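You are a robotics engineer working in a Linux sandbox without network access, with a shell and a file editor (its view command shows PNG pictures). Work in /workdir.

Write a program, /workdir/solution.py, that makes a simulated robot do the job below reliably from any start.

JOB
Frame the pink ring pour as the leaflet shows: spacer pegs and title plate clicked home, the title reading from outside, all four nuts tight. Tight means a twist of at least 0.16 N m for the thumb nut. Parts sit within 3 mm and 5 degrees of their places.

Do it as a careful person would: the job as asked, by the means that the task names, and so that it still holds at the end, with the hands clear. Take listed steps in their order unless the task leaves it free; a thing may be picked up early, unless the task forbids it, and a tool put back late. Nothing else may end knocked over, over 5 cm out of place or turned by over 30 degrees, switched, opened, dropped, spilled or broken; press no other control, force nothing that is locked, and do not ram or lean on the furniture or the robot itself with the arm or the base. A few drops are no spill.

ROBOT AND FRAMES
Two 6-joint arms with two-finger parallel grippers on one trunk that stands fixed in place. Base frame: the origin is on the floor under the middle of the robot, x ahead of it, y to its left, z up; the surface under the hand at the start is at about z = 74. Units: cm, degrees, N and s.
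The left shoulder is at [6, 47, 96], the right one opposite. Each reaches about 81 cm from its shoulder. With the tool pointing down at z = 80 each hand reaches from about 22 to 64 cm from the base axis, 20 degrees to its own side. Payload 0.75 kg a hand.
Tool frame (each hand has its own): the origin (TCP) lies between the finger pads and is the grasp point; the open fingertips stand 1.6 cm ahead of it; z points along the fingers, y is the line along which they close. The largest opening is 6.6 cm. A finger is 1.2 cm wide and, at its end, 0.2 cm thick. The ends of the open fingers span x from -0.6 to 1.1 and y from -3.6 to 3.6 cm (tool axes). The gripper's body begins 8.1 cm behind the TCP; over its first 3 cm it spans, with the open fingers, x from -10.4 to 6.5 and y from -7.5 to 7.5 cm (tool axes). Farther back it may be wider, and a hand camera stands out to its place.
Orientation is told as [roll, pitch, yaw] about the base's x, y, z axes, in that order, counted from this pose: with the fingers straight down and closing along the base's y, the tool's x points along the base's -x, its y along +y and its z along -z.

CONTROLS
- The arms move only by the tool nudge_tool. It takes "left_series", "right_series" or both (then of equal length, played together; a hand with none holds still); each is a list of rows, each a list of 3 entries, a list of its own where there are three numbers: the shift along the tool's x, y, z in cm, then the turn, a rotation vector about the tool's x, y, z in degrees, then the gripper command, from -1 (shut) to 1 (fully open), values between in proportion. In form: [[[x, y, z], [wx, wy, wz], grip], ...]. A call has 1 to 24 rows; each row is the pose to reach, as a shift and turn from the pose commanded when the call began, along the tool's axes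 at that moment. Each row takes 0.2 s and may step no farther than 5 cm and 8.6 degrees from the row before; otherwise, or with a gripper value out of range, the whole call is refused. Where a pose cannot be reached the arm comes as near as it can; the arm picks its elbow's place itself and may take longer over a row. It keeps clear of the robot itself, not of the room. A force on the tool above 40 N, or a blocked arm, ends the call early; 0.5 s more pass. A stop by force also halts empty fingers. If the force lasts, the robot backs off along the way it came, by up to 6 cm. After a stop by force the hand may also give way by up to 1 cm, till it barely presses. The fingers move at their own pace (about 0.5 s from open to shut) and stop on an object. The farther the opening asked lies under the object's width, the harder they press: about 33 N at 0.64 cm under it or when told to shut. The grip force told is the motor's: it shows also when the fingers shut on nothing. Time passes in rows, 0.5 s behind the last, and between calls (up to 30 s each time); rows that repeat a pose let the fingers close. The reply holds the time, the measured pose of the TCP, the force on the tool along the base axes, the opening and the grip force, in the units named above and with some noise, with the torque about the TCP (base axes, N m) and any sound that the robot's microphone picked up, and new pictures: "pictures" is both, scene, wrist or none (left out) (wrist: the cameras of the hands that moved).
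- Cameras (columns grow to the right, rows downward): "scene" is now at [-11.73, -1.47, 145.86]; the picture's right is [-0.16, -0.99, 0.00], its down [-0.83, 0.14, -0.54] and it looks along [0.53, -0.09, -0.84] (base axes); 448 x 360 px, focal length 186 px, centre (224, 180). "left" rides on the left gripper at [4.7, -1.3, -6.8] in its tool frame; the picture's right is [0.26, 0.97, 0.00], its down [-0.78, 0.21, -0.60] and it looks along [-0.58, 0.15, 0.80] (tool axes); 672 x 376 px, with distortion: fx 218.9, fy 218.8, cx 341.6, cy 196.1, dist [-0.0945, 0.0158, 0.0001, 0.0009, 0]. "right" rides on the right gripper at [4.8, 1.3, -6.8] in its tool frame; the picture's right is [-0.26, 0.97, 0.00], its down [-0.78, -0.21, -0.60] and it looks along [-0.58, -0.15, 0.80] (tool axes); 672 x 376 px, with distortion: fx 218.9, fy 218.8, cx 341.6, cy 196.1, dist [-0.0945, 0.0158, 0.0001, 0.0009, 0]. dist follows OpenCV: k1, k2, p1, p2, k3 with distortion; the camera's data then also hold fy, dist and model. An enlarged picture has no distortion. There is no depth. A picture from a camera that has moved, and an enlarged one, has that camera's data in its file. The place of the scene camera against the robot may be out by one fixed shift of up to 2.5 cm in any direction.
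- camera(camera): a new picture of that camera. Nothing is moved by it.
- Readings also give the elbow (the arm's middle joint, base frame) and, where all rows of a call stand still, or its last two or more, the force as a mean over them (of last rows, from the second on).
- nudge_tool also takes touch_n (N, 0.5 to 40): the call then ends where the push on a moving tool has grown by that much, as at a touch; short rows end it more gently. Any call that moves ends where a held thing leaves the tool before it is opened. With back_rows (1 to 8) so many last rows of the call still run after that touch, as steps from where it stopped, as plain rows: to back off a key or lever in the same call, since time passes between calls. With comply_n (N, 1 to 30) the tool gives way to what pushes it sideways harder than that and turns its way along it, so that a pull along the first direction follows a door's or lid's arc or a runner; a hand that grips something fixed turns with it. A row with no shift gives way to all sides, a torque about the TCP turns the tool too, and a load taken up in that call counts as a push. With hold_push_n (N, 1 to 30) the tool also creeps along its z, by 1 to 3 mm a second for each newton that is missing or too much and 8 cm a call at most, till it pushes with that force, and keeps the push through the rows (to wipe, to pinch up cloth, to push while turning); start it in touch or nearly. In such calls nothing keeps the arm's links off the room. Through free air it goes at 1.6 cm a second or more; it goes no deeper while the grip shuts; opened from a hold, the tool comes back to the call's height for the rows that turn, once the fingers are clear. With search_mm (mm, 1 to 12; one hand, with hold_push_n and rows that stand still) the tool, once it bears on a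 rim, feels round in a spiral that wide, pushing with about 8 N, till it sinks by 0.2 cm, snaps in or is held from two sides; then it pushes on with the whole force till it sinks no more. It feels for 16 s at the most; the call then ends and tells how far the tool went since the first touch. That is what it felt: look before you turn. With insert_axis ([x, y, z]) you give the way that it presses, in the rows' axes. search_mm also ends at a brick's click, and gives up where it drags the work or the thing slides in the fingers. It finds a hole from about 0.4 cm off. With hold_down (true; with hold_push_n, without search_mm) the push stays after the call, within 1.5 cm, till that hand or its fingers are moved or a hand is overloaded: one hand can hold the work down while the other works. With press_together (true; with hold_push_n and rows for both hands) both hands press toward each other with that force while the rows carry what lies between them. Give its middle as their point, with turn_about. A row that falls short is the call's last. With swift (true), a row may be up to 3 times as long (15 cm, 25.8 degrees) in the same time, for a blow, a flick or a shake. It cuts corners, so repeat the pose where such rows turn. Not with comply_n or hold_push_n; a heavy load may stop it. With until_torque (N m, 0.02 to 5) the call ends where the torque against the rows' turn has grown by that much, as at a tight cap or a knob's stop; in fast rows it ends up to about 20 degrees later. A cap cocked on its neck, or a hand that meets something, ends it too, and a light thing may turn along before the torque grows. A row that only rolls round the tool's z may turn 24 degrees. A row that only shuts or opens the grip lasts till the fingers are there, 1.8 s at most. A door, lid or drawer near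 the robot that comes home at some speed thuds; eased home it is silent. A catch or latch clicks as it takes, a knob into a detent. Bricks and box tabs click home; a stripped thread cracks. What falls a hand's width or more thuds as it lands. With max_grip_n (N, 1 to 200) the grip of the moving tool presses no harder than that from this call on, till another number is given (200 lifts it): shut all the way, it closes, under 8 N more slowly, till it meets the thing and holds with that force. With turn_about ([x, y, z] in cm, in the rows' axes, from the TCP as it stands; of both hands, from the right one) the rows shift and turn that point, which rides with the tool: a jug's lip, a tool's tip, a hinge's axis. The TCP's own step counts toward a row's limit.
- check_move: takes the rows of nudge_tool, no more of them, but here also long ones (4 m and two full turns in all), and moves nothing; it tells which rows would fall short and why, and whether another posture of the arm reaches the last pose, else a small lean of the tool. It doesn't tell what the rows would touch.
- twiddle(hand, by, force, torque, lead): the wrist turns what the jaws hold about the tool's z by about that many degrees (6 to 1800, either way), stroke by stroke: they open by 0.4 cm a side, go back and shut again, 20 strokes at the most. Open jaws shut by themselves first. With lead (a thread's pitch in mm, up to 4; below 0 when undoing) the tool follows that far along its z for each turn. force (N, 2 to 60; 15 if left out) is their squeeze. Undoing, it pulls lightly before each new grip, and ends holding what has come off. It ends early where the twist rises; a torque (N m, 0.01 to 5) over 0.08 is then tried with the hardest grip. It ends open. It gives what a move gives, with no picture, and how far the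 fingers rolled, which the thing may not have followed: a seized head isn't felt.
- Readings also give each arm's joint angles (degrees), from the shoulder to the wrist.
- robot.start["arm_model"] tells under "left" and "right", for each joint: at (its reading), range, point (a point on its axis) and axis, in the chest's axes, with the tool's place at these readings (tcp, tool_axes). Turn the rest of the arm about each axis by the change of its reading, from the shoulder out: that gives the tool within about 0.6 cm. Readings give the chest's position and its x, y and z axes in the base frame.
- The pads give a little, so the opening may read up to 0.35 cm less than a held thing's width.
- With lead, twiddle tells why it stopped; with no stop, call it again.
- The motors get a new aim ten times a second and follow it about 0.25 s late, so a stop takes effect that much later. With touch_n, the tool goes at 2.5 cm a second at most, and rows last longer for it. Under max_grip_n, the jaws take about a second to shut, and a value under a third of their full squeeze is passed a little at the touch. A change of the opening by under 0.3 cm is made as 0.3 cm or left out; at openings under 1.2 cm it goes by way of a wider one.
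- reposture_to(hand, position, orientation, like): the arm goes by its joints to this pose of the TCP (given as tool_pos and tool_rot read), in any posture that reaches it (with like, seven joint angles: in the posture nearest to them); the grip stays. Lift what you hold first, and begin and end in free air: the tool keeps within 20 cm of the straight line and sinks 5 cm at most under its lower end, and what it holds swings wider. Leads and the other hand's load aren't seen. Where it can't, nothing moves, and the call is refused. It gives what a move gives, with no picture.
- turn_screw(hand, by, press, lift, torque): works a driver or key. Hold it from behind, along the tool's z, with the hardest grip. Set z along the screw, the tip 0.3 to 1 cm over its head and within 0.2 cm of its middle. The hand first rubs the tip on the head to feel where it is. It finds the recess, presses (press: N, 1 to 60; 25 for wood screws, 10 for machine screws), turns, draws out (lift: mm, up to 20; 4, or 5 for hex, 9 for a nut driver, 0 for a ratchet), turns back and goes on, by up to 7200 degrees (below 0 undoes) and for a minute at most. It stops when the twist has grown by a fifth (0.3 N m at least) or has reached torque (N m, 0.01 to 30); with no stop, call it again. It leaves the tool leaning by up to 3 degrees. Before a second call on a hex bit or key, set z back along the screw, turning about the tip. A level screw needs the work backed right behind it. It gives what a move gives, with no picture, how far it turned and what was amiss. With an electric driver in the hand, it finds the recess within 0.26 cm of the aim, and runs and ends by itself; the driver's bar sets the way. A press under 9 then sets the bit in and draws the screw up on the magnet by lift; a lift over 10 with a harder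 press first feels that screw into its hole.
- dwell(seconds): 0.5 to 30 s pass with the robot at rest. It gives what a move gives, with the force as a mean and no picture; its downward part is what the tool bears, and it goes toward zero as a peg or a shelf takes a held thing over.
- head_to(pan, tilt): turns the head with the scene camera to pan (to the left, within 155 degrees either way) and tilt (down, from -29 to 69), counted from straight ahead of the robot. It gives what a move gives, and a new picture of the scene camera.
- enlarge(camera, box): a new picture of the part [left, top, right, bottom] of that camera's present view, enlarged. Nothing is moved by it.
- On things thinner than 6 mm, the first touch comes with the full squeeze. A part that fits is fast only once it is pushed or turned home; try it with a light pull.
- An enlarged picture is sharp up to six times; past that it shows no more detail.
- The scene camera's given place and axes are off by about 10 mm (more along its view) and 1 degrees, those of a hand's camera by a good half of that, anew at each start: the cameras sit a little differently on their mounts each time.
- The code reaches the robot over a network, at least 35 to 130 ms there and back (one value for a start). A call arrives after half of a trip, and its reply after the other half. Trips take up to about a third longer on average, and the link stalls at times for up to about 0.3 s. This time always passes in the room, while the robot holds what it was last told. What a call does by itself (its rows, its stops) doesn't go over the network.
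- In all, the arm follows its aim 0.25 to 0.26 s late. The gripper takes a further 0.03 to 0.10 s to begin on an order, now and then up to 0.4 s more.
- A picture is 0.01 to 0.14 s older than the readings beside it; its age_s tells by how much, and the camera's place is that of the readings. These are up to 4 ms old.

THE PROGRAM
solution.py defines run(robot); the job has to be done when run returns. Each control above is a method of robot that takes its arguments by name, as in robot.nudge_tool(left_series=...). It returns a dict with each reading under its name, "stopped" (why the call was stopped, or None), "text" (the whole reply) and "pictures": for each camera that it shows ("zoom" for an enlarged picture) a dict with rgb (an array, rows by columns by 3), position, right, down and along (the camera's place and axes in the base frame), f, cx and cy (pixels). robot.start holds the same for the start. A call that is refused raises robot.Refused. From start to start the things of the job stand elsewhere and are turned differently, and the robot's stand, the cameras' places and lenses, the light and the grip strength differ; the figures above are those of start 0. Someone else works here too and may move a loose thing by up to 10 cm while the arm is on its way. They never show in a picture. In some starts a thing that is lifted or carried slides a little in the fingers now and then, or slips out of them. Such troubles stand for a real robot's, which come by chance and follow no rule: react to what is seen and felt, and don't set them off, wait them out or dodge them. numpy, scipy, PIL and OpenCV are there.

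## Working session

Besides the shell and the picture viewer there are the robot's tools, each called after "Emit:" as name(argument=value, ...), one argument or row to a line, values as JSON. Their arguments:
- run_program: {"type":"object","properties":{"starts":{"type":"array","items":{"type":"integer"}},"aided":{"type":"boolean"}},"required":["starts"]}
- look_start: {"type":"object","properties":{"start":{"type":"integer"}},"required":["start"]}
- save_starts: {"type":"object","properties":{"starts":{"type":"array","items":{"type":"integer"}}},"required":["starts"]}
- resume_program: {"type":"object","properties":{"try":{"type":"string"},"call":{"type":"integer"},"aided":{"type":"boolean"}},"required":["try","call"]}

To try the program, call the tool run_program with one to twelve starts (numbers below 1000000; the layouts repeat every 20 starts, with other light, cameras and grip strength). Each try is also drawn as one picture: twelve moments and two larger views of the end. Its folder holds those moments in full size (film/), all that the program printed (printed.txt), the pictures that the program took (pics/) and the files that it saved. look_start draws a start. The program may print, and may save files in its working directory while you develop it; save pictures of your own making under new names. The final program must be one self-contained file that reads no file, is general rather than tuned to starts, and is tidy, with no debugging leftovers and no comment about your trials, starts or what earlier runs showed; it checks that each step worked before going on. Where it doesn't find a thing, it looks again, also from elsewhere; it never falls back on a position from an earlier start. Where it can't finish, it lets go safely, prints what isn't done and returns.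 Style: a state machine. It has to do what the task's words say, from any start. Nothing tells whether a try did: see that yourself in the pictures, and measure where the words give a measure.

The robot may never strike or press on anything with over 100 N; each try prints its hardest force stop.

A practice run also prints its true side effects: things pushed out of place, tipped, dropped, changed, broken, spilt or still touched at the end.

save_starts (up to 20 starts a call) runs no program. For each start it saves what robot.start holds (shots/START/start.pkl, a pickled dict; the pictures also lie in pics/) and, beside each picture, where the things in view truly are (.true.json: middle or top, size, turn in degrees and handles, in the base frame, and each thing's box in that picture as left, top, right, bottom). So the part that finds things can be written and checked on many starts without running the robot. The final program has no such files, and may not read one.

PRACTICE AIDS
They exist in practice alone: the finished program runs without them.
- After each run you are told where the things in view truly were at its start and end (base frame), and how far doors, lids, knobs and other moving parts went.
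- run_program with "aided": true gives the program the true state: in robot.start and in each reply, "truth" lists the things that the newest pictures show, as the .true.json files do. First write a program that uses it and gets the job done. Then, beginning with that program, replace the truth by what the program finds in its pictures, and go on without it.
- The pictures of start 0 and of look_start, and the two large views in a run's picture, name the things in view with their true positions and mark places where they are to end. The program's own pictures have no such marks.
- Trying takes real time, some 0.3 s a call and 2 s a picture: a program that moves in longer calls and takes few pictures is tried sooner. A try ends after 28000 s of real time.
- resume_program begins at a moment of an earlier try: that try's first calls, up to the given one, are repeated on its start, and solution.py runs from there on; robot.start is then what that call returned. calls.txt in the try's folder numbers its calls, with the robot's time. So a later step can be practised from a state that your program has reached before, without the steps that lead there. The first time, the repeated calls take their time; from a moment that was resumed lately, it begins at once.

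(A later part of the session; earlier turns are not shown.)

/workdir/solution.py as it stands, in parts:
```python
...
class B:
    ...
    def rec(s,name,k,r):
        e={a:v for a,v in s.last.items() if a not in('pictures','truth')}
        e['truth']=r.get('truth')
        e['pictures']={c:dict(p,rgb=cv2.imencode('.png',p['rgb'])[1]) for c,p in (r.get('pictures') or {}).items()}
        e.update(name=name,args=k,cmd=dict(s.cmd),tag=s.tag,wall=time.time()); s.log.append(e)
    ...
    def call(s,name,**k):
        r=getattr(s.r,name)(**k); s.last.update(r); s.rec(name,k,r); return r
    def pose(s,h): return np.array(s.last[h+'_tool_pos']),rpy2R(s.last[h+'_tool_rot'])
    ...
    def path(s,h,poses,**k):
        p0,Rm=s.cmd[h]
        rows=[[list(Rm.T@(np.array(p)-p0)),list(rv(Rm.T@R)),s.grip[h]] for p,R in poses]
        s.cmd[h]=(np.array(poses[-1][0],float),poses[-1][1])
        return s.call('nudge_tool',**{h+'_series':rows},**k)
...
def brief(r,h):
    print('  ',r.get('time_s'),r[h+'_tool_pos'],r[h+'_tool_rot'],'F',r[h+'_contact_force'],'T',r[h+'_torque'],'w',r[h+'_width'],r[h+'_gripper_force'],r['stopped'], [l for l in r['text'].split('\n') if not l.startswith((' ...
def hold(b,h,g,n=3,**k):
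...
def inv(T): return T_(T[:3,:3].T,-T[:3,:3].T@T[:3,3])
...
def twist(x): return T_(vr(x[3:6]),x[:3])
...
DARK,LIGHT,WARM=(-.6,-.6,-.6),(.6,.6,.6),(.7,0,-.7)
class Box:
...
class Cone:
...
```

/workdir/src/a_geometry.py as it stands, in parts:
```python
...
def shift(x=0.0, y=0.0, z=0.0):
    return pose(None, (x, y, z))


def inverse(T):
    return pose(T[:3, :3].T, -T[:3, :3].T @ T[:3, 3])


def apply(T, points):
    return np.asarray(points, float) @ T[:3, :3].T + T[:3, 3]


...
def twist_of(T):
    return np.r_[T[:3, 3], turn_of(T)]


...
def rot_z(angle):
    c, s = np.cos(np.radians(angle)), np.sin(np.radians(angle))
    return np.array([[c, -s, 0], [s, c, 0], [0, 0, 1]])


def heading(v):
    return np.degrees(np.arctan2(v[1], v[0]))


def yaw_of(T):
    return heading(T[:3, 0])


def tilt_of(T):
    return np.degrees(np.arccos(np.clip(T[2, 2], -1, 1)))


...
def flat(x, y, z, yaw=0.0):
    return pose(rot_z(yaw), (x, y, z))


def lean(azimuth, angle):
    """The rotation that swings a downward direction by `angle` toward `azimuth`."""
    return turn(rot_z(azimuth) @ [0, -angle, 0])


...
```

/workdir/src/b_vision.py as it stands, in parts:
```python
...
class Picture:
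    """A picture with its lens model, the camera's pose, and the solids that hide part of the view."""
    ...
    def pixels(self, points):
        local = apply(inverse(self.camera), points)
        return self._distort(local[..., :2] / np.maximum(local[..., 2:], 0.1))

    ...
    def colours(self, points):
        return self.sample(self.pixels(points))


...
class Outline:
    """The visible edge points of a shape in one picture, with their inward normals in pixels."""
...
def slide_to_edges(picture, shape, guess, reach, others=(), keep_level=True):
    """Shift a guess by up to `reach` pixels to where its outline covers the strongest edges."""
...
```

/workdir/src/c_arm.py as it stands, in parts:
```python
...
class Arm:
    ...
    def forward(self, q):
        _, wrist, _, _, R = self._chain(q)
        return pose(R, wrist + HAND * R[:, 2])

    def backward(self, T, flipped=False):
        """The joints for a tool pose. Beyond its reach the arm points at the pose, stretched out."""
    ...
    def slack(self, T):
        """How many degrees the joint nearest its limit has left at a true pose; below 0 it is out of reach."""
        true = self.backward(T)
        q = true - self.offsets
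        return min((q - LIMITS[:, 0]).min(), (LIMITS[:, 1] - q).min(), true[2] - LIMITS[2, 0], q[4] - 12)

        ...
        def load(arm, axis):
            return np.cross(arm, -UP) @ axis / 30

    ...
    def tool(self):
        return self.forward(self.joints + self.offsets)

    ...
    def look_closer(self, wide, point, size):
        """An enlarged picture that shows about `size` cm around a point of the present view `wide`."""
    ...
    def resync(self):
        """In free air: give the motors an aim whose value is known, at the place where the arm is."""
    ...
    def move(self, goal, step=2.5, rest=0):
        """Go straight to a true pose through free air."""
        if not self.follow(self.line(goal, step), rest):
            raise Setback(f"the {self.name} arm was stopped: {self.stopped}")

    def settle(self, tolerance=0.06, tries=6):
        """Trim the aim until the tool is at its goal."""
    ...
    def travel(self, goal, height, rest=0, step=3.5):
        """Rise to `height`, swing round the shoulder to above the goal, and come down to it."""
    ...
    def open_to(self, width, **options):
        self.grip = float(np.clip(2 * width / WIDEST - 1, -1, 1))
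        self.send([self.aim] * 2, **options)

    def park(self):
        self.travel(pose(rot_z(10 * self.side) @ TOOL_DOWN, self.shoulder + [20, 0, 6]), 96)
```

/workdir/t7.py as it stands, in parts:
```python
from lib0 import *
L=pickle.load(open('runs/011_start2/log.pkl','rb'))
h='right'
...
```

```bash
cd /workdir/src && cat > d_shapes.py <<'E'
# ---------------------------------------------------------------------------- the kit
# The frame back has its origin in the middle of its top face.

BACK_THICK, STUD_TOP, STUD_AT, GROMMET_AT = 0.88, 4.0, 9.8, 4.25
CORNERS = np.array([(-1, -1), (-1, 1), (1, 1), (1, -1)])
BACK = ([Box((-11, -11, -BACK_THICK), (11, 11, 0), DARK)]
        + [Cone(corner * STUD_AT, (0, 3.7), 0.25, BLUISH, 8, (False, False)) for corner in CORNERS]
        + [Cone(corner * GROMMET_AT, 0, 0.75, LIGHT, 16) for corner in CORNERS]
        + [Cone(corner * GROMMET_AT, 0, 0.35, DARK, 12) for corner in CORNERS])


E
cat > e_survey.py <<'E'
# ---------------------------------------------------------------------------- finding the way around

TABLE_GUESS = 74.0


class Overview:
    """The head camera. Its true pose is taken from its view of the frame back."""

    def __init__(self, robot):
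        self.robot, self.correction, self.wide = robot, np.eye(4), None

    def point(self, pan, tilt):
        self.wide = Picture(self.robot.head_to(pan=pan, tilt=tilt)["pictures"]["scene"])

    def look(self, point, size):
        """An enlarged picture that shows about `size` cm around a point."""
        self.wide.camera = self.correction @ self.wide.told
        rows, columns = self.wide.rgb.shape[:2]
        half = size / 2 * self.wide.focal[0] / np.linalg.norm(point - self.wide.camera[:3, 3])
        half = np.clip(half, 24, rows / 2) * np.array([columns / rows, 1])
        centre = np.clip(self.wide.pixels(point), half, [columns, rows] - half)
        box = [int(v) for v in np.r_[centre - half, centre + half]]
        picture = Picture(self.robot.enlarge(camera="scene", box=box)["pictures"]["zoom"])
        picture.camera = self.correction @ picture.told
        return picture

    def find_back(self):
        """Look for a dark square on lighter ground. Gives the picture and the fit, or None."""
        z = TABLE_GUESS + 1.5
        grid = np.stack(np.meshgrid(np.arange(20.0, 80), np.arange(-45.0, 46), [z], indexing="ij"), -1)[:, :, 0]
        light = np.log(self.wide.colours(grid).mean(-1) + 5)
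        contrast = (cv2.blur(light, (29, 29)) - cv2.blur(light, (21, 21)))[12:-12, 12:-12]
        middle = grid[12:-12, 12:-12][np.unravel_index(contrast.argmax(), contrast.shape)]
        picture = self.look(middle, 34)
        fit = best_back(picture, flat(*middle), 30, (0, -5, 5, -12, 12))
        return (picture, fit) if fit.quality > 0.7 else None


def best_back(picture, guess, reach, yaws):
    """Fit the bare frame back, freely in space, from a few first guesses."""
    best = None
    for yaw in yaws:
        start = slide_to_edges(picture, BACK, guess @ flat(0, 0, 0, yaw), reach, keep_level=False)
        fit = Fit([picture], BACK, start, (3, 3, 3, 5, 5, 5), (12, 8, 5, 3, 2, 2))
        if best is None or fit.quality > best.quality:
            best = fit
        if best.quality > 0.88:
            break
    return best


class Calibration:
    """Finds the joints' zero errors, the hand cameras' seats and the frame back's pose from pictures of it."""

    VIEWS = 9
    SPREAD = np.array([3.0] * 6 + [0.5] * 3 + [0.6] * 3)
    NOISE = np.diag(np.array([0.06] * 3 + [0.15] * 3) ** 2)

    def __init__(self, arms, back):
        self.arms, self.views = arms, []
        self.first = np.r_[back[:2, 3], TABLE_GUESS + 1.5, yaw_of(back)]
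        self.errors, self.back = np.zeros(28), flat(*self.first)

    def viewpoints(self, arm):
        """Reachable poses from which the hand sees the frame back, as unlike each other as they can be."""
        rng, centre, poses = np.random.default_rng(0), self.back[:3, 3], []
        outward = heading(centre - arm.shoulder)
        while len(poses) < 150:
            R = (lean(outward + rng.uniform(-50, 50), rng.choice([0, 0, 15, 30]))
                 @ rot_z(outward / 2 + rng.uniform(-80, 80)) @ TOOL_DOWN)
            sight = R @ [-0.4, 0, 0.92]
            T = pose(R, centre + [*rng.uniform(-6, 6, 2), 0] + sight / sight[2] * rng.uniform(11, 19))
            if arm.slack(T) > 8:
                poses.append(T)
        joints = np.array([arm.backward(T) for T in poses]) / [8, 15, 25, 20, 20, 50]
        chosen = [int(np.argmax([T[2, 3] - tilt_of(T @ pose(TOOL_DOWN)) for T in poses]))]
        while len(chosen) < self.VIEWS:
            chosen.append(int(np.linalg.norm(joints[:, None] - joints[chosen], axis=2).min(1).argmax()))
        return [poses[i] for i in chosen[:1] + sorted(chosen[1:], key=lambda i: joints[i, 5])]

    def learn(self, arm):
        """Tells how many pictures could be used."""
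        used = 0
        for goal in self.viewpoints(arm):
            arm.travel(goal, 0, rest=3)
            picture = arm.look()
            fit = best_back(picture, self.back, 64 if used == 0 else 30, (0, -4, 4, -8, 8))
            if fit.quality > 0.65 and fit.count > 80:
                weight = np.linalg.inv(np.linalg.cholesky(fit.spread + self.NOISE))
                self.views.append((arm, picture.joints, inverse(picture.camera) @ fit.pose, weight))
                self.solve()
                arm.goal, used = arm.tool(), used + 1
        return used

    def _take(self, errors):
        for arm, own in zip(self.arms, errors[:24].reshape(2, 12)):
            arm.offsets, arm.mount = own[:6].copy(), MOUNTS[arm.name] @ twist(own[6:])
        self.errors, self.back = errors, flat(*(self.first + errors[24:]))

    def _misses(self, errors):
        self._take(errors)
        misses = [weight @ twist_of(inverse(self.back) @ arm.forward(joints + arm.offsets) @ arm.mount @ seen)
                  for arm, joints, seen, weight in self.views]
        return np.concatenate(misses + [errors / np.r_[self.SPREAD, self.SPREAD, 2, 2, 1, 2]])

    def solve(self):
        self._take(least_squares(self._misses, self.errors, loss="soft_l1", f_scale=2.5, max_nfev=12).x)


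E
cat > dev.py <<'E'
# ======== development harness (not part of the final program)
import pickle, os, sys, time, traceback, json, glob
np.set_printoptions(precision=2, suppress=True, linewidth=200)
class Recorder:
    def __init__(s, robot):
        s._r = robot; s.start = robot.start; s.Refused = robot.Refused; s.log = []; s.n = 0; s.t = 0; s.truth = {}
        s._rec('start', {}, robot.start)
    def _rec(s, name, k, r):
        e = {a: v for a, v in r.items() if a != 'pictures'}
        e['pictures'] = {c: {a: v for a, v in p.items() if a != 'rgb'} for c, p in (r.get('pictures') or {}).items()}
        s.t = r.get('time_s', s.t); s.log.append((s.n, name, k, e))
    def __getattr__(s, name):
        if name.startswith('_'): raise AttributeError(name)
        f = getattr(s._r, name)
        def g(**k):
            s.n += 1
            try: r = f(**k)
            except s.Refused as e:
                s.log.append((s.n, name, k, {'refused': str(e)})); raise
            s._rec(name, k, r)
            x = [l for l in r.get('text', '').split('\n') if l and not l.startswith(('left_', 'right_', 'chest', 'head pan', 'time_s', 'left joints', 'right joints', 'taken', 'truth'))]
            if x and name not in ('camera', 'enlarge'): print('    #%d %.0fs %s: %s' % (s.n, s.t, name, ' | '.join(x)[:400]))
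            return r
        return g
    def __reduce__(s): return (dict, ())
    def save(s): pickle.dump(s.log, open('log.pkl', 'wb'))
class Replay:
    class Refused(Exception): pass
    def __init__(s, folder):
        s.folder = folder; s.log = pickle.load(open(folder + '/log.pkl', 'rb')); s.i = 0; s.n = s.log[0][0]; s.t = 0; s.start = s.get(0)
    def get(s, i):
        n, name, k, e = s.log[i]
        if 'refused' in e: raise s.Refused(e['refused'])
        e = dict(e); s.t = e.get('time_s', s.t)
        e['pictures'] = {c: dict(p, rgb=np.ascontiguousarray(cv2.imread('%s/pics/%03d_%s.png' % (s.folder, n, c))[..., ::-1])) for c, p in e['pictures'].items() if os.path.exists('%s/pics/%03d_%s.png' % (s.folder, n, c))}
        return e
    def seek(s, n): s.i = [e[0] for e in s.log].index(n); s.n = n
    def __getattr__(s, name):
        if name.startswith('_'): raise AttributeError(name)
        def g(**k):
            s.i += 1; s.n += 1
            if s.i >= len(s.log) or s.log[s.i][1] != name: raise SystemExit('replay diverges at call %d: %s' % (s.n, name))
            return s.get(s.i)
        return g
    def __reduce__(s): return (dict, ())
    def save(s): pass
def overlay(fit, k=0, sc=1):
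    o = fit.outlines[k]; a = sum(len(x.points) for x in fit.outlines[:k]); m = fit.matched[a:a + len(o.points)]
    im = cv2.resize(o.picture.rgb[..., ::-1].copy(), None, fx=sc, fy=sc, interpolation=cv2.INTER_CUBIC)
    for (u, v), g in zip(o.picture.pixels(apply(fit.pose, o.points)), m):
        cv2.circle(im, (int((u + .5) * sc * 16 - 8), int((v + .5) * sc * 16 - 8)), 14, (0, 255, 0) if g else (255, 0, 255), -1, cv2.LINE_AA, 4)
    return im
def drawn(picture, items, sc=1):
    im = cv2.resize(picture.rgb[..., ::-1].copy(), None, fx=sc, fy=sc, interpolation=cv2.INTER_CUBIC)
    for shape, T in items:
        for u, v in Outline(picture, shape, T).pixels:
            cv2.circle(im, (int((u + .5) * sc * 16 - 8), int((v + .5) * sc * 16 - 8)), 14, (0, 255, 0), -1, cv2.LINE_AA, 4)
    return im
def sheet(ims, cols, path='/workdir/v/a.png', sc=1):
    H = max(i.shape[0] for i in ims); W = max(i.shape[1] for i in ims); rows = -(-len(ims) // cols)
    out = np.zeros((rows * H, cols * W, 3), np.uint8)
    for k, i in enumerate(ims): out[k // cols * H:k // cols * H + i.shape[0], k % cols * W:k % cols * W + i.shape[1]] = i
    cv2.imwrite(path, out if sc == 1 else cv2.resize(out, None, fx=sc, fy=sc, interpolation=cv2.INTER_AREA))
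def P(T): return np.r_[T[:3, 3], yaw_of(T), tilt_of(T)]
def run(robot):
    r = Recorder(robot)
    try: main(r)
    finally: r.save()
E
cat > /workdir/mk.sh <<'E'
#!/bin/bash
# mk.sh [experiment.py] : build solution.py (dev) and lib.py
cd /workdir
cat src/[a-z]_*.py src/dev.py > lib.py
if [ -n "$1" ]; then cat lib.py $1 > solution.py; fi
python3 -c "import lib"
E
chmod +x /workdir/mk.sh; cd /workdir; cat > x1.py <<'E'
def main(robot):
    arms=[Arm(robot,'left'),Arm(robot,'right')]
    for a in arms: a.resync(); a.park()
    ov=Overview(robot); ov.point(0,50)
    pic,fit=ov.find_back(); print('scene',P(fit.pose),fit.quality)
    cal=Calibration(arms,fit.pose)
    for a in arms:
        t=time.process_time(); print(a.name,cal.learn(a),time.process_time()-t); a.park()
        print(cal.errors[:12],cal.errors[12:24],P(cal.back))
    print('truth',[t['centre'] for t in robot.start['truth'] if t['name']=='frame back'])
    for arm,j,seen,w in cal.views: print(arm.name,j,twist_of(inverse(cal.back)@arm.forward(j+arm.offsets)@arm.mount@seen))
    ov.correction=cal.back@inverse(fit.pose)
    for dy in(32,0,-32): ov.look(cal.back[:3,3]+[-2,dy,0],36)
    pickle.dump((robot.n,arms,cal,ov),open('state.pkl','wb'))
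    rng=np.random.default_rng(1)
    for a in arms:
        for k in range(4):
            while 1:
                g=pose(rot_z(rng.uniform(-40,40))@TOOL_DOWN,cal.back[:3,3]+[rng.uniform(-15,5),-a.side*rng.uniform(5,30),9])
                if a.slack(g)>3: break
            a.travel(g,88,rest=2); e0=a.tool()[:3,3]-g[:3,3]; n=robot.n
            a.settle(); e1=a.tool()[:3,3]-g[:3,3]; n=robot.n-n; g=shift(z=-1.5)@g
            a.move(g,.5,rest=2); print(a.name,g[:3,3],e0,n,e1,a.tool()[:3,3]-g[:3,3],a.trim)
        a.park()
E
./mk.sh x1.py
```

```text
(no output)
```

Emit:
run_program(
  starts=[2,4,18],
  aided=true,
)

```text
start 2: the program crashed; ended at 92 s after 48 calls; force stops 0; side effects: none; picture: runs/013_start2/film.png
truly, at the start (base frame, cm): frame back middle [46.8, -6.0, 77.0], turned -90.0 degrees; pink ring pour middle [49.7, 17.5, 77.9], turned -90.0 degrees; drilled rail middle [48.8, -33.2, 76.0], turned -180.0 degrees; plain rail middle [48.8, -22.0, 76.0], turned -180.0 degrees; plain rail middle [48.8, -27.6, 76.0], turned -180.0 degrees; plain rail middle [48.8, -38.8, 76.0], turned -180.0 degrees; spacer peg middle [30.8, 6.7, 75.9], turned -129.0 degrees; spacer peg middle [42.0, 32.3, 75.3], turned 30.0 degrees; spacer peg middle [30.8, 16.7, 75.9], turned 145.0 degrees; spacer peg middle [34.4, 21.7, 75.8], turned -53.0 degrees; thumb nut middle [30.0, -20.0, 75.2], turned 71.0 degrees; thumb nut middle [46.1, -45.3, 74.6], turned -128.0 degrees; thumb nut middle [31.7, -13.2, 75.2], turned -54.0 degrees; thumb nut middle [31.0, -45.3, 74.6], turned 6.0 degrees; title plate middle [30.6, -1.7, 75.1], turned -98.0 degrees; framing work board middle [45.0, -6.0, 75.5], turned -90.0 degrees
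truly, at the end (base frame, cm): frame back middle [46.8, -6.0, 77.0], turned -90.0 degrees; pink ring pour middle [49.7, 17.5, 77.9], turned -90.0 degrees; drilled rail middle [48.8, -33.2, 76.0], turned -180.0 degrees; plain rail middle [48.8, -22.0, 76.0], turned -180.0 degrees; plain rail middle [48.8, -27.6, 76.0], turned -180.0 degrees; plain rail middle [48.8, -38.8, 76.0], turned -180.0 degrees; spacer peg middle [30.8, 6.7, 75.9], turned -129.0 degrees; spacer peg middle [42.0, 32.3, 75.3], turned 30.0 degrees; spacer peg middle [30.8, 16.7, 75.9], turned 145.0 degrees; spacer peg middle [34.4, 21.7, 75.8], turned -53.0 degrees; thumb nut middle [30.0, -20.0, 75.2], turned 71.0 degrees; thumb nut middle [46.1, -45.3, 74.6], turned -128.0 degrees; thumb nut middle [31.7, -13.2, 75.2], turned -54.0 degrees; thumb nut middle [31.0, -45.3, 74.6], turned 6.0 degrees; title plate middle [30.6, -1.7, 75.1], turned -98.0 degrees
15  3.64  0.6  -0.51 -1.08  0.45  0.16 -0.13] [ 0. -0.  0. -0. -0. -0. -0.  0.  0. -0. -0.  0.] [47.73 -5.6  75.68  0.25  0.  ]
right 9 2.122948824
[ 1.15 -0.07  0.23 -1.46 -2.14  3.76  0.57 -0.52 -1.07  0.45  0.18 -0.12] [-0.45  0.13 -0.13 -0.55  1.5  -2.04  0.34 -0.16  0.12  0.01  0.12 -0.06] [46.76 -6.41 75.67 -0.68  0.  ]
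truth [[46.8, -6.0, 77.0]]
left [ 51.81  39.72  51.95  -0.07  88.22 -23.42] [-0.02  0.07  0.03  0.05 -0.02 -0.1 ]
left [ 37.43  37.82  77.22  32.02  50.79 -75.15] [ 0.01 -0.02 -0.02 -0.08  0.14 -0.15]
left [ 49.14  19.65  87.92  -2.18  59.97 -52.1 ] [-0.03  0.    0.01  0.07 -0.13  0.02]
left [ 38.54   0.15 118.6   32.48  44.57 -32.19] [ 0.03  0.01 -0.01  0.09 -0.04  0.02]
left [ 69.35  30.71  80.29 -29.35  58.11  -1.23] [-0.04  0.03  0.03 -0.01  0.11 -0.08]
left [ 56.98   4.68 117.88 -23.29  34.52  20.54] [ 0.05 -0.11 -0.03 -0.05 -0.07  0.07]
left [51.26 29.93 89.22 21.81 36.52 78.88] [ 0.01 -0.01  0.01  0.09  0.04 -0.02]
left [ 68.08  49.21  37.17 -12.4   89.14 111.98] [ 0.    0.02 -0.   -0.18  0.04 -0.01]
left [ 75.21  16.64  98.62 -26.14  46.37 112.76] [ 0.    0.02 -0.03 -0.1  -0.02  0.02]
right [ 39.36  29.04  69.99  -0.12  80.65 -36.45] [-0.02 -0.06 -0.01  0.12  0.04  0.12]
right [ 13.27  16.43 105.7   36.36  55.25 -72.24] [ 0.01 -0.   -0.04  0.04 -0.11 -0.02]
right [ 34.83   2.91 120.61   4.8   24.64 -61.94] [-0.    0.01  0.03  0.08  0.13  0.2 ]
right [ 63.75  15.15 107.23 -35.01  43.34   0.02] [-0.03  0.02  0.01  0.06  0.07 -0.05]
right [ 31.94  18.78 102.79  32.72  37.36  31.06] [-0.01 -0.01  0.02 -0.01  0.36  0.13]
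right [ 49.04  -2.   124.23   9.08  26.43  58.24] [ 0.04  0.01  0.01 -0.07  0.08 -0.03]
right [52.41 31.73 77.2  -6.95 56.36 86.81] [-0.02 -0.02  0.    0.05  0.01 -0.06]
right [52.69 56.18 29.26  0.61 93.15 98.93] [ 0.01  0.01  0.   -0.02  0.16 -0.04]
right [ 85.83   8.36 108.14 -33.81  56.17 103.81] [ 0.01 -0.01 -0.    0.12 -0.    0.04]
Traceback (most recent call last):
  File "solution.py", line 766, in run
    try: main(r)
         ~~~~^^^
  File "solution.py", line 781, in main
    pickle.dump((robot.n,arms,cal,ov),open('state.pkl','wb'))
    ~~~~~~~~~~~^^^^^^^^^^^^^^^^^^^^^^^^^^^^^^^^^^^^^^^^^^^^^^
_pickle.PicklingError: Can't pickle <class '<run_path>.Arm'>: import of module '<run_path>' failed

start 4: the program crashed; ended at 92 s after 47 calls; force stops 0; side effects: none; picture: runs/013_start4/film.png
truly, at the start (base frame, cm): frame back middle [51.1, -10.6, 77.0], turned -90.0 degrees; pink ring pour middle [53.9, 12.9, 77.9], turned -90.0 degrees; drilled rail middle [53.3, -37.8, 76.0], turned -180.0 degrees; plain rail middle [53.2, -26.6, 76.0], turned -180.0 degrees; plain rail middle [53.2, -32.2, 76.0], turned -180.0 degrees; plain rail middle [53.3, -43.4, 76.0], turned -180.0 degrees; spacer peg middle [50.6, 25.4, 75.9], turned -123.0 degrees; spacer peg middle [42.0, 24.7, 75.9], turned -61.0 degrees; spacer peg middle [36.5, 9.0, 75.9], turned -152.0 degrees; spacer peg middle [35.5, 3.9, 75.9], turned 158.0 degrees; thumb nut middle [34.0, -42.5, 75.2], turned 43.0 degrees; thumb nut middle [35.7, -22.5, 75.2], turned -53.0 degrees; thumb nut middle [51.3, -47.8, 75.2], turned 89.0 degrees; thumb nut middle [46.0, -50.3, 74.6], turned 79.0 degrees; title plate middle [35.1, -8.4, 75.7], turned -31.0 degrees; framing work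 board middle [49.3, -10.6, 75.5], turned -90.0 degrees
truly, at the end (base frame, cm): frame back middle [51.1, -10.6, 77.0], turned -90.0 degrees; pink ring pour middle [53.9, 12.9, 77.9], turned -90.0 degrees; drilled rail middle [53.3, -37.8, 76.0], turned -180.0 degrees; plain rail middle [53.2, -26.6, 76.0], turned -180.0 degrees; plain rail middle [53.2, -32.2, 76.0], turned -180.0 degrees; plain rail middle [53.3, -43.4, 76.0], turned -180.0 degrees; spacer peg middle [42.0, 24.7, 75.9], turned -61.0 degrees; spacer peg middle [36.5, 9.0, 75.9], turned -152.0 degrees; spacer peg middle [35.5, 3.9, 75.9], turned 158.0 degrees; thumb nut middle [34.0, -42.5, 75.2], turned 43.0 degrees; thumb nut middle [35.7, -22.5, 75.2], turned -53.0 degrees; thumb nut middle [51.3, -47.8, 75.2], turned 89.0 degrees; thumb nut middle [46.0, -50.3, 74.6], turned 79.0 degrees; title plate middle [35.1, -8.4, 75.7], turned -31.0 degrees
41 -1.01 -1.68  0.3  -0.23 -0.14 -0.05  0.23  0.21] [-0. -0. -0.  0.  0. -0.  0.  0. -0. -0.  0. -0.] [ 51.81 -10.49  75.76   0.41   0.  ]
right 9 2.1275713370000005
[ 1.41  0.37 -0.64 -2.42 -1.01 -1.58  0.26 -0.23 -0.13 -0.05  0.26  0.23] [-0.43 -0.04 -0.02 -0.48  1.03 -2.43 -0.5   0.47  0.08 -0.77  0.04 -0.01] [ 51.15 -11.05  75.77  -0.17   0.  ]
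truth [[51.1, -10.6, 77.0]]
left [59.49 34.26 62.59 -6.64 69.35 53.6 ] [-0.01  0.04  0.02  0.07  0.18 -0.02]
left [ 25.93  31.72  75.82  33.98  65.02 -75.66] [ 0.   -0.01 -0.07 -0.05 -0.13 -0.05]
left [ 55.73  52.71  31.68  -9.42  87.16 -34.86] [-0.03  0.03  0.04  0.01  0.09 -0.05]
left [ 46.86  32.81  77.65 -13.33  43.71 -29.17] [-0.01 -0.02 -0.03 -0.13  0.03 -0.07]
left [ 44.81  17.29 104.58  22.65  32.46  -4.3 ] [-0.01  0.02  0.01 -0.01 -0.02  0.05]
left [43.12 56.4  30.92 28.01 77.35 23.52] [ 0.02 -0.01  0.06  0.09  0.23 -0.03]
left [ 64.44   6.35 111.04 -17.77  37.36  39.03] [ 0.06 -0.05 -0.   -0.08  0.02 -0.01]
left [ 76.02  40.85  62.36 -26.57  65.21  83.99] [ 0.02 -0.01 -0.01 -0.02 -0.01  0.08]
left [53.15 55.79 38.71  6.79 56.52 86.08] [-0.02  0.   -0.02  0.01  0.08  0.01]
right [ 32.46  29.32  69.43  -0.13  81.02 -40.37] [ 0.   -0.08  0.    0.04  0.13  0.06]
right [ 21.35  10.11 121.58  32.07  23.64 -70.09] [-0.04 -0.03  0.04 -0.04  0.03  0.09]
right [ 36.37  14.67 108.75 -16.72  28.5  -25.98] [0.   0.02 0.02 0.04 0.18 0.09]
right [ 56.86  14.1  108.06 -35.25  43.29  -2.98] [-0.    0.03 -0.03  0.   -0.07 -0.02]
right [ 50.31 -21.61 141.05 -16.51  31.57  35.34] [ 0.09  0.04 -0.03  0.1  -0.18 -0.02]
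right [34.65 35.69 74.84 25.42 47.14 59.16] [0.02 0.   0.01 0.   0.19 0.02]
right [40.31 55.47 34.09  0.39 89.54 82.89] [ 0.02 -0.01  0.   -0.02  0.04  0.04]
right [ 79.91   6.41 110.61 -33.84  56.22 101.61] [ 0.03  0.01 -0.06  0.05 -0.02 -0.03]
right [ 53.4   27.76  74.78   0.27  61.54 109.77] [-0.05  0.01  0.05  0.12  0.22 -0.03]
Traceback (most recent call last):
  File "solution.py", line 766, in run
    try: main(r)
         ~~~~^^^
  File "solution.py", line 781, in main
    pickle.dump((robot.n,arms,cal,ov),open('state.pkl','wb'))
    ~~~~~~~~~~~^^^^^^^^^^^^^^^^^^^^^^^^^^^^^^^^^^^^^^^^^^^^^^
_pickle.PicklingError: Can't pickle <class '<run_path>.Arm'>: import of module '<run_path>' failed

start 18: the program crashed; ended at 94 s after 49 calls; force stops 0; side effects: none; picture: runs/013_start18/film.png
truly, at the start (base frame, cm): frame back middle [51.8, 9.0, 77.0], turned -90.0 degrees; pink ring pour middle [54.8, 32.5, 77.9], turned -90.0 degrees; drilled rail middle [53.8, -18.2, 76.0], turned -180.0 degrees; plain rail middle [53.8, -7.0, 76.0], turned -180.0 degrees; plain rail middle [53.8, -12.6, 76.0], turned -180.0 degrees; plain rail middle [53.8, -23.8, 76.0], turned -180.0 degrees; spacer peg middle [38.7, 42.3, 75.9], turned -145.0 degrees; spacer peg middle [37.4, 30.9, 75.9], turned -13.0 degrees; spacer peg middle [38.7, 48.1, 75.2], turned -156.0 degrees; spacer peg middle [45.5, 43.1, 75.9], turned -81.0 degrees; thumb nut middle [38.5, -8.8, 75.2], turned -169.0 degrees; thumb nut middle [37.2, 3.2, 75.2], turned -4.0 degrees; thumb nut middle [41.9, -27.7, 75.2], turned 46.0 degrees; title plate middle [35.1, 11.4, 75.1], turned -118.0 degrees; framing work board middle [50.0, 9.0, 75.5], turned -90.0 degrees
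truly, at the end (base frame, cm): frame back middle [51.8, 9.0, 77.0], turned -90.0 degrees; pink ring pour middle [54.8, 32.5, 77.9], turned -90.0 degrees; drilled rail middle [53.8, -18.2, 76.0], turned -180.0 degrees; plain rail middle [53.8, -7.0, 76.0], turned -180.0 degrees; plain rail middle [53.8, -12.6, 76.0], turned -180.0 degrees; plain rail middle [53.8, -23.8, 76.0], turned -180.0 degrees; spacer peg middle [38.7, 42.3, 75.9], turned -145.0 degrees; spacer peg middle [37.4, 30.9, 75.9], turned -13.0 degrees; spacer peg middle [38.7, 48.1, 75.2], turned -156.0 degrees; thumb nut middle [38.5, -8.8, 75.2], turned -169.0 degrees; thumb nut middle [37.2, 3.2, 75.2], turned -4.0 degrees; thumb nut middle [49.7, -30.4, 74.6], turned 45.0 degrees; thumb nut middle [41.9, -27.7, 75.2], turned 46.0 degrees; title plate middle [35.1, 11.4, 75.1], turned -118.0 degrees
.92 -0.83 -0.64  0.35 -0.64  0.4  -0.21 -0.07 -0.07] [ 0.  0.  0.  0.  0.  0. -0.  0.  0.  0.  0. -0.] [51.96  9.12 75.67 -0.1   0.  ]
right 9 2.422938339
[ 0.59  0.05  0.09 -1.92 -0.81 -0.52  0.33 -0.64  0.39 -0.22 -0.06 -0.07] [ 0.33 -0.04  0.07 -0.75 -1.07 -0.22 -0.1   0.31 -1.38  0.19  0.43  0.32] [51.98  9.12 75.69  0.05  0.  ]
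truth [[51.8, 9.0, 77.0]]
left [51.28 48.03 36.5   0.01 95.62 84.5 ] [-0.03  0.01  0.09 -0.41  0.12 -0.12]
left [ 15.49 -15.93 136.06  36.27  46.43 -47.24] [ 0.02  0.02 -0.01 -0.03  0.02 -0.06]
left [ 25.63  31.72  68.91  15.52  72.9  -45.54] [ 0.02 -0.   -0.07 -0.05  0.06 -0.05]
left [ 44.08  28.89  74.43   1.54  77.66 -18.63] [-0.03  0.01  0.01 -0.01  0.06 -0.05]
left [ 37.52  14.03 111.41 -28.4   32.31 -13.99] [-0.03 -0.    0.01 -0.01  0.01 -0.05]
left [ 37.49  14.35 115.99  31.67  25.65  65.47] [ 0.03 -0.03 -0.01  0.18  0.03  0.01]
left [ 60.41  -4.48 130.54 -30.43  33.32  75.28] [ 0.02  0.02  0.01 -0.13  0.03 -0.03]
left [43.97 30.65 80.58 -4.47 55.61 96.21] [ 0.02  0.01 -0.01 -0.08  0.15  0.02]
left [ 71.49  35.08  74.95 -30.5   68.07 109.7 ] [-0.08 -0.03  0.07 -0.14  0.15  0.05]
right [53.88 50.13 33.56  3.95 81.33  9.97] [-0.02 -0.02 -0.01 -0.11  0.14  0.03]
right [ 20.36  42.6   54.9   29.73  75.72 -73.86] [-0.02  0.02 -0.03  0.    0.01  0.02]
right [ 32.08  14.04 104.99  29.07  40.84 -54.24] [-0.01 -0.04  0.07 -0.09  0.    0.02]
right [ 46.8   23.83  91.87  -8.49  36.14 -24.79] [-0.04 -0.03  0.07  0.    0.03  0.03]
right [ 64.51  39.76  65.96 -26.51  57.89 -14.47] [-0.02 -0.03  0.03  0.14  0.    0.09]
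right [45.28 35.54 71.4  27.01 54.6  64.57] [-0.03 -0.02  0.   -0.15  0.17  0.04]
right [ 65.88  13.46 107.89 -25.7   35.83  64.51] [ 0.06  0.03 -0.02  0.09 -0.01 -0.02]
right [ 78.91  38.41  59.27 -29.28  75.98 104.39] [ 0.07  0.01 -0.05  0.09 -0.1   0.04]
right [ 61.87  40.48  61.37 -13.92  51.84 107.01] [ 0.03  0.02 -0.04  0.11  0.01  0.07]
Traceback (most recent call last):
  File "solution.py", line 766, in run
    try: main(r)
         ~~~~^^^
  File "solution.py", line 781, in main
    pickle.dump((robot.n,arms,cal,ov),open('state.pkl','wb'))
    ~~~~~~~~~~~^^^^^^^^^^^^^^^^^^^^^^^^^^^^^^^^^^^^^^^^^^^^^^
_pickle.PicklingError: Can't pickle <class '<run_path>.Arm'>: import of module '<run_path>' failed
```

```bash
cd /workdir && python3 - <<'E'
s=open('src/dev.py').read()
i=s.index('def run(robot):')
s=s[:i]+'''def attach(job, r):
    job.robot = job.overview.robot = r
    for a in job.arms: a.robot = r
def checkpoint(job, tag=''):
    r = job.robot
    if isinstance(r, Recorder): pickle.dump((r.n, r.t, job), open('ck_%04d_%s.pkl' % (r.n, tag), 'wb')); r.save()
    print('== #%d %.0fs %s' % (r.n, r.t, tag))
def restore(r, folder, n):
    n, t, job = pickle.load(open(sorted(glob.glob('/workdir/runs/%s/ck_%04d_*.pkl' % (folder, n)))[-1], 'rb'))
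    attach(job, r)
    if isinstance(r, Recorder): r.n = n; r.log[0] = (n,) + r.log[0][1:]
    return job
def truths(name, start):
    return [t for t in json.load(open('/workdir/shots/%d/pics/000_scene.true.json' % (start % 20)))['things'] if t['name'] == name]
def this_start(): return int(os.getcwd().split('start')[-1].split('_')[0])
def harness(robot, main):
    r = Recorder(robot); keep = sys.stdout; sys.stdout = open('out.txt', 'w', buffering=1)
    try: main(r)
    except Exception: traceback.print_exc(file=sys.stdout); print('CRASH', traceback.format_exc()[-300:], file=keep)
    finally: r.save(); sys.stdout = keep
'''
open('src/dev.py','w').write(s)
E
cat > mk.sh <<'E'
#!/bin/bash
# mk.sh [experiment.py] : build solution.py (dev) and lib.py
cd /workdir
cat src/[a-z]_*.py src/dev.py > lib.py
if [ -n "$1" ]; then (echo "import sys; sys.path.insert(0,'/workdir')"; echo "from lib import *"; cat $1; echo "def run(robot): harness(robot, main)") > solution.py; fi
python3 -c "import lib"
E
cat > src/j_job.py <<'E'
class Job:
    def __init__(self, robot):
        self.robot = robot
        self.arms = self.left, self.right = Arm(robot, "left"), Arm(robot, "right")
        self.overview = Overview(robot)

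    def prepare(self):
        for arm in self.arms:
            arm.resync()
            arm.park()
        self.overview.point(0, 50)
        picture, fit = self.overview.find_back()
        calibration = Calibration(self.arms, fit.pose)
        for arm in self.arms:
            calibration.learn(arm)
            arm.park()
        self.back = self.home = calibration.back
        self.calibration = calibration
        self.overview.correction = self.back @ inverse(fit.pose)


E
cat > x1.py <<'E'
def main(robot):
    job=Job(robot); job.prepare(); checkpoint(job,'cal'); st=this_start()
    print(job.calibration.errors,P(job.back))
    off=job.back[:3,3]-(np.array(truths('frame back',st)[0]['centre'])-[0,0,1.52])
    shots=[]
    for dy in(32,0,-32): job.overview.look(job.back[:3,3]+[-2,dy,0],36)
    def views(a,name,c,size,specs):
        for yaw,az,tilt,h in specs:
            R=lean(az,tilt)@rot_z(yaw)@TOOL_DOWN; g=pose(R,c-R[:,2]*h+R[:,0]*1.0)
            if a.slack(g)<0: print('skip',name,yaw,az,tilt); continue
            a.travel(g,86,rest=3); w=a.look(); shots.append((name,c,w,a.look_closer(w,c,size)))
    L,R=job.arms
    for t in truths('spacer peg',st)[::3]:
        views(L,'peg',np.array(t['centre'])+off,4,[(-20,0,0,5),(-110,0,0,5),(-30,-30,35,6)])
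    L.park()
    for t in truths('thumb nut',st)[:1]: views(R,'nut',np.array(t['centre'])+off,4,[(20,0,0,5),(110,0,0,5),(30,30,35,6)])
    for t in truths('title plate',st)[:1]: views(R,'plate',np.array(t['centre'])+off,7,[(20,0,0,5),(110,0,0,5),(30,30,35,6),(-60,0,0,5)])
    c=np.array(truths('drilled rail',st)[0]['centre'])+off
    views(R,'rail',c,7,[(0,0,0,6),(90,0,0,6)]); views(R,'railend',c+[-9.8,0,0],7,[(0,0,0,6),(90,0,0,6),(-60,0,0,6),(0,0,30,7)])
    views(R,'railend2',c+[-9.8,5.6,0],7,[(0,0,0,6),(70,0,0,6),(0,0,30,7)])
    views(R,'stud',job.back[:3,3]+[-9.8,-9.8,2],6,[(0,0,0,6),(90,0,0,6),(40,40,35,7)])
    views(R,'grommet',job.back[:3,3]+[-4.25,-4.25,0],3,[(0,0,0,7),(40,40,30,7)])
    for w in(6.6,4,2.6,1,0):
        R.open_to(w); R.call('dwell',seconds=1); p=R.look(); shots.append(('finger',R.tool()[:3,3],p,R.look_closer(p,R.tool()[:3,3],9)))
    R.open_to(6.6); R.park()
    for s in shots:
        for p in s[2:]: p.smooth=None
    pickle.dump(shots,open('shots.pkl','wb'))
    rng=np.random.default_rng(1)
    for a in job.arms:
        for k in range(5):
            while 1:
                g=pose(rot_z(rng.uniform(-40,40))@TOOL_DOWN,job.back[:3,3]+[rng.uniform(-15,5),-a.side*rng.uniform(5,30),9])
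                if a.slack(g)>3: break
            a.travel(g,88,rest=2); e0=a.tool()[:3,3]-g[:3,3]; n=robot.n
            a.settle(); e1=a.tool()[:3,3]-g[:3,3]; n=robot.n-n; g=shift(z=-1.5)@g
            a.move(g,.5,rest=2); print(a.name,g[:3,3],e0,n,e1,a.tool()[:3,3]-g[:3,3],a.trim)
        a.park()
E
./mk.sh x1.py
```

```text
(no output)
```

Emit:
run_program(
  starts=[2,10],
)

```text
start 2: the program ran to its end; ended at 389 s after 233 calls; force stops 0; side effects: none; picture: runs/014_start2/film.png
truly, at the start (base frame, cm): frame back middle [46.8, -6.0, 77.0], turned -90.0 degrees; pink ring pour middle [49.7, 17.5, 77.9], turned -90.0 degrees; drilled rail middle [48.8, -33.2, 76.0], turned -180.0 degrees; plain rail middle [48.8, -22.0, 76.0], turned -180.0 degrees; plain rail middle [48.8, -27.6, 76.0], turned -180.0 degrees; plain rail middle [48.8, -38.8, 76.0], turned -180.0 degrees; spacer peg middle [30.8, 6.7, 75.9], turned -129.0 degrees; spacer peg middle [42.0, 32.3, 75.3], turned 30.0 degrees; spacer peg middle [30.8, 16.7, 75.9], turned 145.0 degrees; spacer peg middle [34.4, 21.7, 75.8], turned -53.0 degrees; thumb nut middle [30.0, -20.0, 75.2], turned 71.0 degrees; thumb nut middle [46.1, -45.3, 74.6], turned -128.0 degrees; thumb nut middle [31.7, -13.2, 75.2], turned -54.0 degrees; thumb nut middle [31.0, -45.3, 74.6], turned 6.0 degrees; title plate middle [30.6, -1.7, 75.1], turned -98.0 degrees; framing work board middle [45.0, -6.0, 75.5], turned -90.0 degrees
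truly, at the end (base frame, cm): frame back middle [46.8, -6.0, 77.0], turned -90.0 degrees; pink ring pour middle [49.7, 17.5, 77.9], turned -90.0 degrees; drilled rail middle [48.8, -33.2, 76.0], turned -180.0 degrees; plain rail middle [48.8, -22.0, 76.0], turned -180.0 degrees; plain rail middle [48.8, -27.6, 76.0], turned -180.0 degrees; plain rail middle [48.8, -38.8, 76.0], turned -180.0 degrees; spacer peg middle [30.8, 6.7, 75.9], turned -129.0 degrees; spacer peg middle [42.0, 32.3, 75.3], turned 30.0 degrees; spacer peg middle [30.8, 16.7, 75.9], turned 145.0 degrees; spacer peg middle [34.4, 21.7, 75.8], turned -53.0 degrees; thumb nut middle [30.0, -20.0, 75.2], turned 71.0 degrees; thumb nut middle [46.1, -45.3, 74.6], turned -128.0 degrees; thumb nut middle [31.7, -13.2, 75.2], turned -54.0 degrees; thumb nut middle [31.0, -45.3, 74.6], turned 6.0 degrees; title plate middle [30.6, -1.7, 75.1], turned -98.0 degrees

start 10: the program ran to its end; ended at 356 s after 219 calls; force stops 0; side effects: none; picture: runs/014_start10/film.png
truly, at the start (base frame, cm): frame back middle [46.8, -11.0, 77.0], turned -90.0 degrees; pink ring pour middle [49.7, 12.5, 77.9], turned -90.0 degrees; drilled rail middle [48.8, -38.2, 76.0], turned -180.0 degrees; plain rail middle [48.8, -27.0, 76.0], turned -180.0 degrees; plain rail middle [48.8, -32.6, 76.0], turned -180.0 degrees; plain rail middle [48.8, -43.8, 76.0], turned -180.0 degrees; spacer peg middle [30.9, 15.3, 75.9], turned -57.0 degrees; spacer peg middle [33.8, 9.8, 75.8], turned -163.0 degrees; spacer peg middle [29.6, 21.1, 75.9], turned -173.0 degrees; spacer peg middle [29.6, -13.9, 75.8], turned 36.0 degrees; thumb nut middle [29.4, -1.3, 75.2], turned 32.0 degrees; thumb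 nut middle [29.2, -42.9, 75.2], turned 75.0 degrees; thumb nut middle [31.4, -6.6, 75.2], turned -29.0 degrees; thumb nut middle [35.0, -44.1, 75.2], turned 90.0 degrees; title plate middle [31.4, -19.9, 75.1], turned -99.0 degrees; framing work board middle [45.0, -11.0, 75.5], turned -90.0 degrees
truly, at the end (base frame, cm): frame back middle [46.8, -11.0, 77.0], turned -90.0 degrees; pink ring pour middle [49.7, 12.5, 77.9], turned -90.0 degrees; drilled rail middle [48.8, -38.2, 76.0], turned -180.0 degrees; plain rail middle [48.8, -27.0, 76.0], turned -180.0 degrees; plain rail middle [48.8, -32.6, 76.0], turned -180.0 degrees; plain rail middle [48.8, -43.8, 76.0], turned -180.0 degrees; spacer peg middle [33.8, 9.8, 75.8], turned -163.0 degrees; spacer peg middle [29.6, -13.9, 75.8], turned 36.0 degrees; thumb nut middle [29.4, -1.3, 75.2], turned 32.0 degrees; thumb nut middle [29.2, -42.9, 75.2], turned 75.0 degrees; thumb nut middle [31.4, -6.6, 75.2], turned -29.0 degrees; thumb nut middle [35.0, -44.1, 75.2], turned 90.0 degrees; title plate middle [31.4, -19.9, 75.1], turned -99.0 degrees
```

```bash
cd /workdir && cut -c1-220 runs/014_start2/out.txt; grep -E '^(left|right) ' runs/014_start10/out.txt; cat > t8.py <<'E'
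from lib import *
S=pickle.load(open('runs/014_start2/shots.pkl','rb'))+pickle.load(open('runs/014_start10/shots.pkl','rb'))
print([s[0] for s in S]); print(S[0][3].rgb.shape)
sheet([s[3].rgb[::-1,::-1,::-1] for s in S if s[0] in sys.argv[3:]],int(sys.argv[1]),sc=float(sys.argv[2]))
E
python3 t8.py 4 .7 peg nut
```

```text
== #45 92s cal
[ 1.16 -0.05  0.21 -1.46 -2.14  3.75  0.58 -0.51 -1.07  0.45  0.17 -0.13 -0.45  0.08 -0.07 -0.55  1.49 -2.    0.35 -0.17  0.14 -0.    0.1  -0.07 -0.72 -1.13  0.17 -0.94] [46.76 -6.42 75.67 -0.72  0.  ]
    #77 148s nudge_tool: right hand out of reach, approached as far as the arm can: row 5 (row 5: the arm would meet the robot's body; short by 1.2 cm and 0.0 degrees)
skip stud 40 40 35
skip grommet 40 40 30
left [37.99  9.17 83.17] [-0.16 -0.09  0.06] 6 [-0.04  0.2  -0.02] [-0.01  0.12 -0.04] [-0.05 -0.17  0.37 -0.05  0.06  0.19]
left [39.94 12.32 83.17] [-0.01  0.03  0.13] 4 [ 0.01 -0.   -0.01] [-0.02  0.02  0.09] [ 0.07 -0.02 -0.09  0.18  0.26  0.09]
left [46.83 12.04 83.17] [-0.17 -0.12 -0.03] 6 [ 0.09 -0.03  0.13] [ 0.19 -0.07  0.4 ] [ 0.05 -0.6   0.35  0.   -0.29 -0.03]
left [47.53  6.16 83.17] [ 0.12  0.03 -0.06] 6 [ 0.06 -0.12  0.04] [-0.11 -0.06  0.01] [ 0.16  0.02  0.09  0.2   0.08 -0.19]
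left [34.44  8.66 83.17] [-0.01 -0.12 -0.02] 6 [ 0.12 -0.1   0.04] [ 0.03  0.07 -0.27] [-0.1   0.02  0.43 -0.05 -0.32 -0.2 ]
right [ 37.   -30.18  83.17] [-0.21  0.03  1.08] 6 [ 0.03 -0.    0.14] [-0.08 -0.06 -0.1 ] [-0.02  1.65  0.45 -0.2  -1.97 -0.03]
right [ 41.46 -35.94  83.17] [-0.08  0.    1.03] 6 [-0.32 -0.06 -0.3 ] [-0.07  0.01 -0.19] [-0.1   1.68  0.5  -0.18 -1.73 -0.21]
right [ 46.25 -24.95  83.17] [ 0.02 -0.02  1.14] 6 [-0.18  0.01 -0.12] [-0.01  0.11 -0.02] [ 0.08  1.18  0.44  0.06 -1.4   0.  ]
right [ 34.97 -35.67  83.17] [-0.21  0.07  1.11] 6 [-0.07 -0.02  0.01] [-0.16  0.11 -0.06] [ 0.2   1.53  0.61 -0.02 -2.36  0.  ]
right [ 34.08 -27.01  83.17] [ 0.08 -0.17  0.9 ] 6 [-0.25 -0.13 -0.2 ] [-0.25 -0.16 -0.07] [ 0.25  1.4   0.78 -0.11 -1.79  0.54]
left [37.72  4.8  83.18] [-0.15 -0.15  0.11] 6 [ 0.07 -0.05  0.11] [ 0.   -0.15  0.13] [-0.07 -0.22  0.02 -0.08 -0.03 -0.  ]
left [39.67  7.96 83.18] [-0.1  -0.15 -0.05] 6 [ 0.08 -0.17  0.06] [-0.03 -0.07 -0.03] [-0.11 -0.14  0.16 -0.03 -0.05  0.  ]
left [46.55  7.68 83.18] [-0.07 -0.09 -0.02] 6 [ 0.21 -0.11  0.13] [0.1  0.09 0.08] [-0.04 -0.31  0.31 -0.3  -0.24  0.4 ]
left [34.16  4.3  83.18] [ 0.02 -0.05 -0.09] 6 [0.05 0.01 0.07] [ 0.03 -0.17  0.13] [-0.09 -0.22  0.04 -0.04 -0.09 -0.18]
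left [36.73 12.98 83.18] [-0.02 -0.06 -0.04] 2 [-0.04 -0.01  0.01] [ 0.06  0.13 -0.02] [-0.04 -0.19  0.18 -0.13 -0.07  0.22]
right [ 41.19 -40.3   83.18] [-0.09 -0.14  0.67] 2 [0.01 0.04 0.01] [0.03 0.08 0.06] [ 0.19  0.89  0.23  0.15 -1.24 -0.13]
right [ 45.98 -29.31  83.18] [0.01 0.13 0.64] 6 [-0.23 -0.02 -0.22] [-0.19 -0.04 -0.01] [-0.12  0.56  0.64  0.01 -1.08 -0.12]
right [ 34.7  -40.03  83.18] [-0.13  0.01  0.66] 6 [ 0.27 -0.03  0.17] [-0.15 -0.06 -0.15] [-0.07  1.29  0.42 -0.23 -1.52 -0.09]
right [ 33.8  -31.37  83.18] [-0.11 -0.05  0.62] 4 [ 0.03 -0.04 -0.02] [ 0.12 -0.02  0.16] [-0.15  0.77  0.17  0.03 -1.38  0.03]
right [ 43.74 -38.71  83.18] [0.05 0.02 0.67] 6 [-0.1  -0.07 -0.09] [-0.05 -0.07  0.04] [-0.05  0.66  0.51 -0.06 -1.31  0.06]
['peg', 'peg', 'peg', 'peg', 'peg', 'peg', 'nut', 'nut', 'nut', 'plate', 'plate', 'plate', 'plate', 'rail', 'rail', 'railend', 'railend', 'railend', 'railend', 'railend2', 'railend2', 'railend2', 'stud', 'stud', 'grommet', 'finger', 'finger', 'finger', 'finger', 'finger', 'peg', 'peg', 'peg', 'peg', 'nut', 'nut', 'nut', 'plate', 'plate', 'plate', 'plate', 'rail', 'rail', 'railend', 'railend', 'railend', 'railend', 'railend2', 'railend2', 'railend2', 'stud', 'stud', 'grommet', 'finger', 'finger', 'finger', 'finger', 'finger']
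(378, 672, 3)
```

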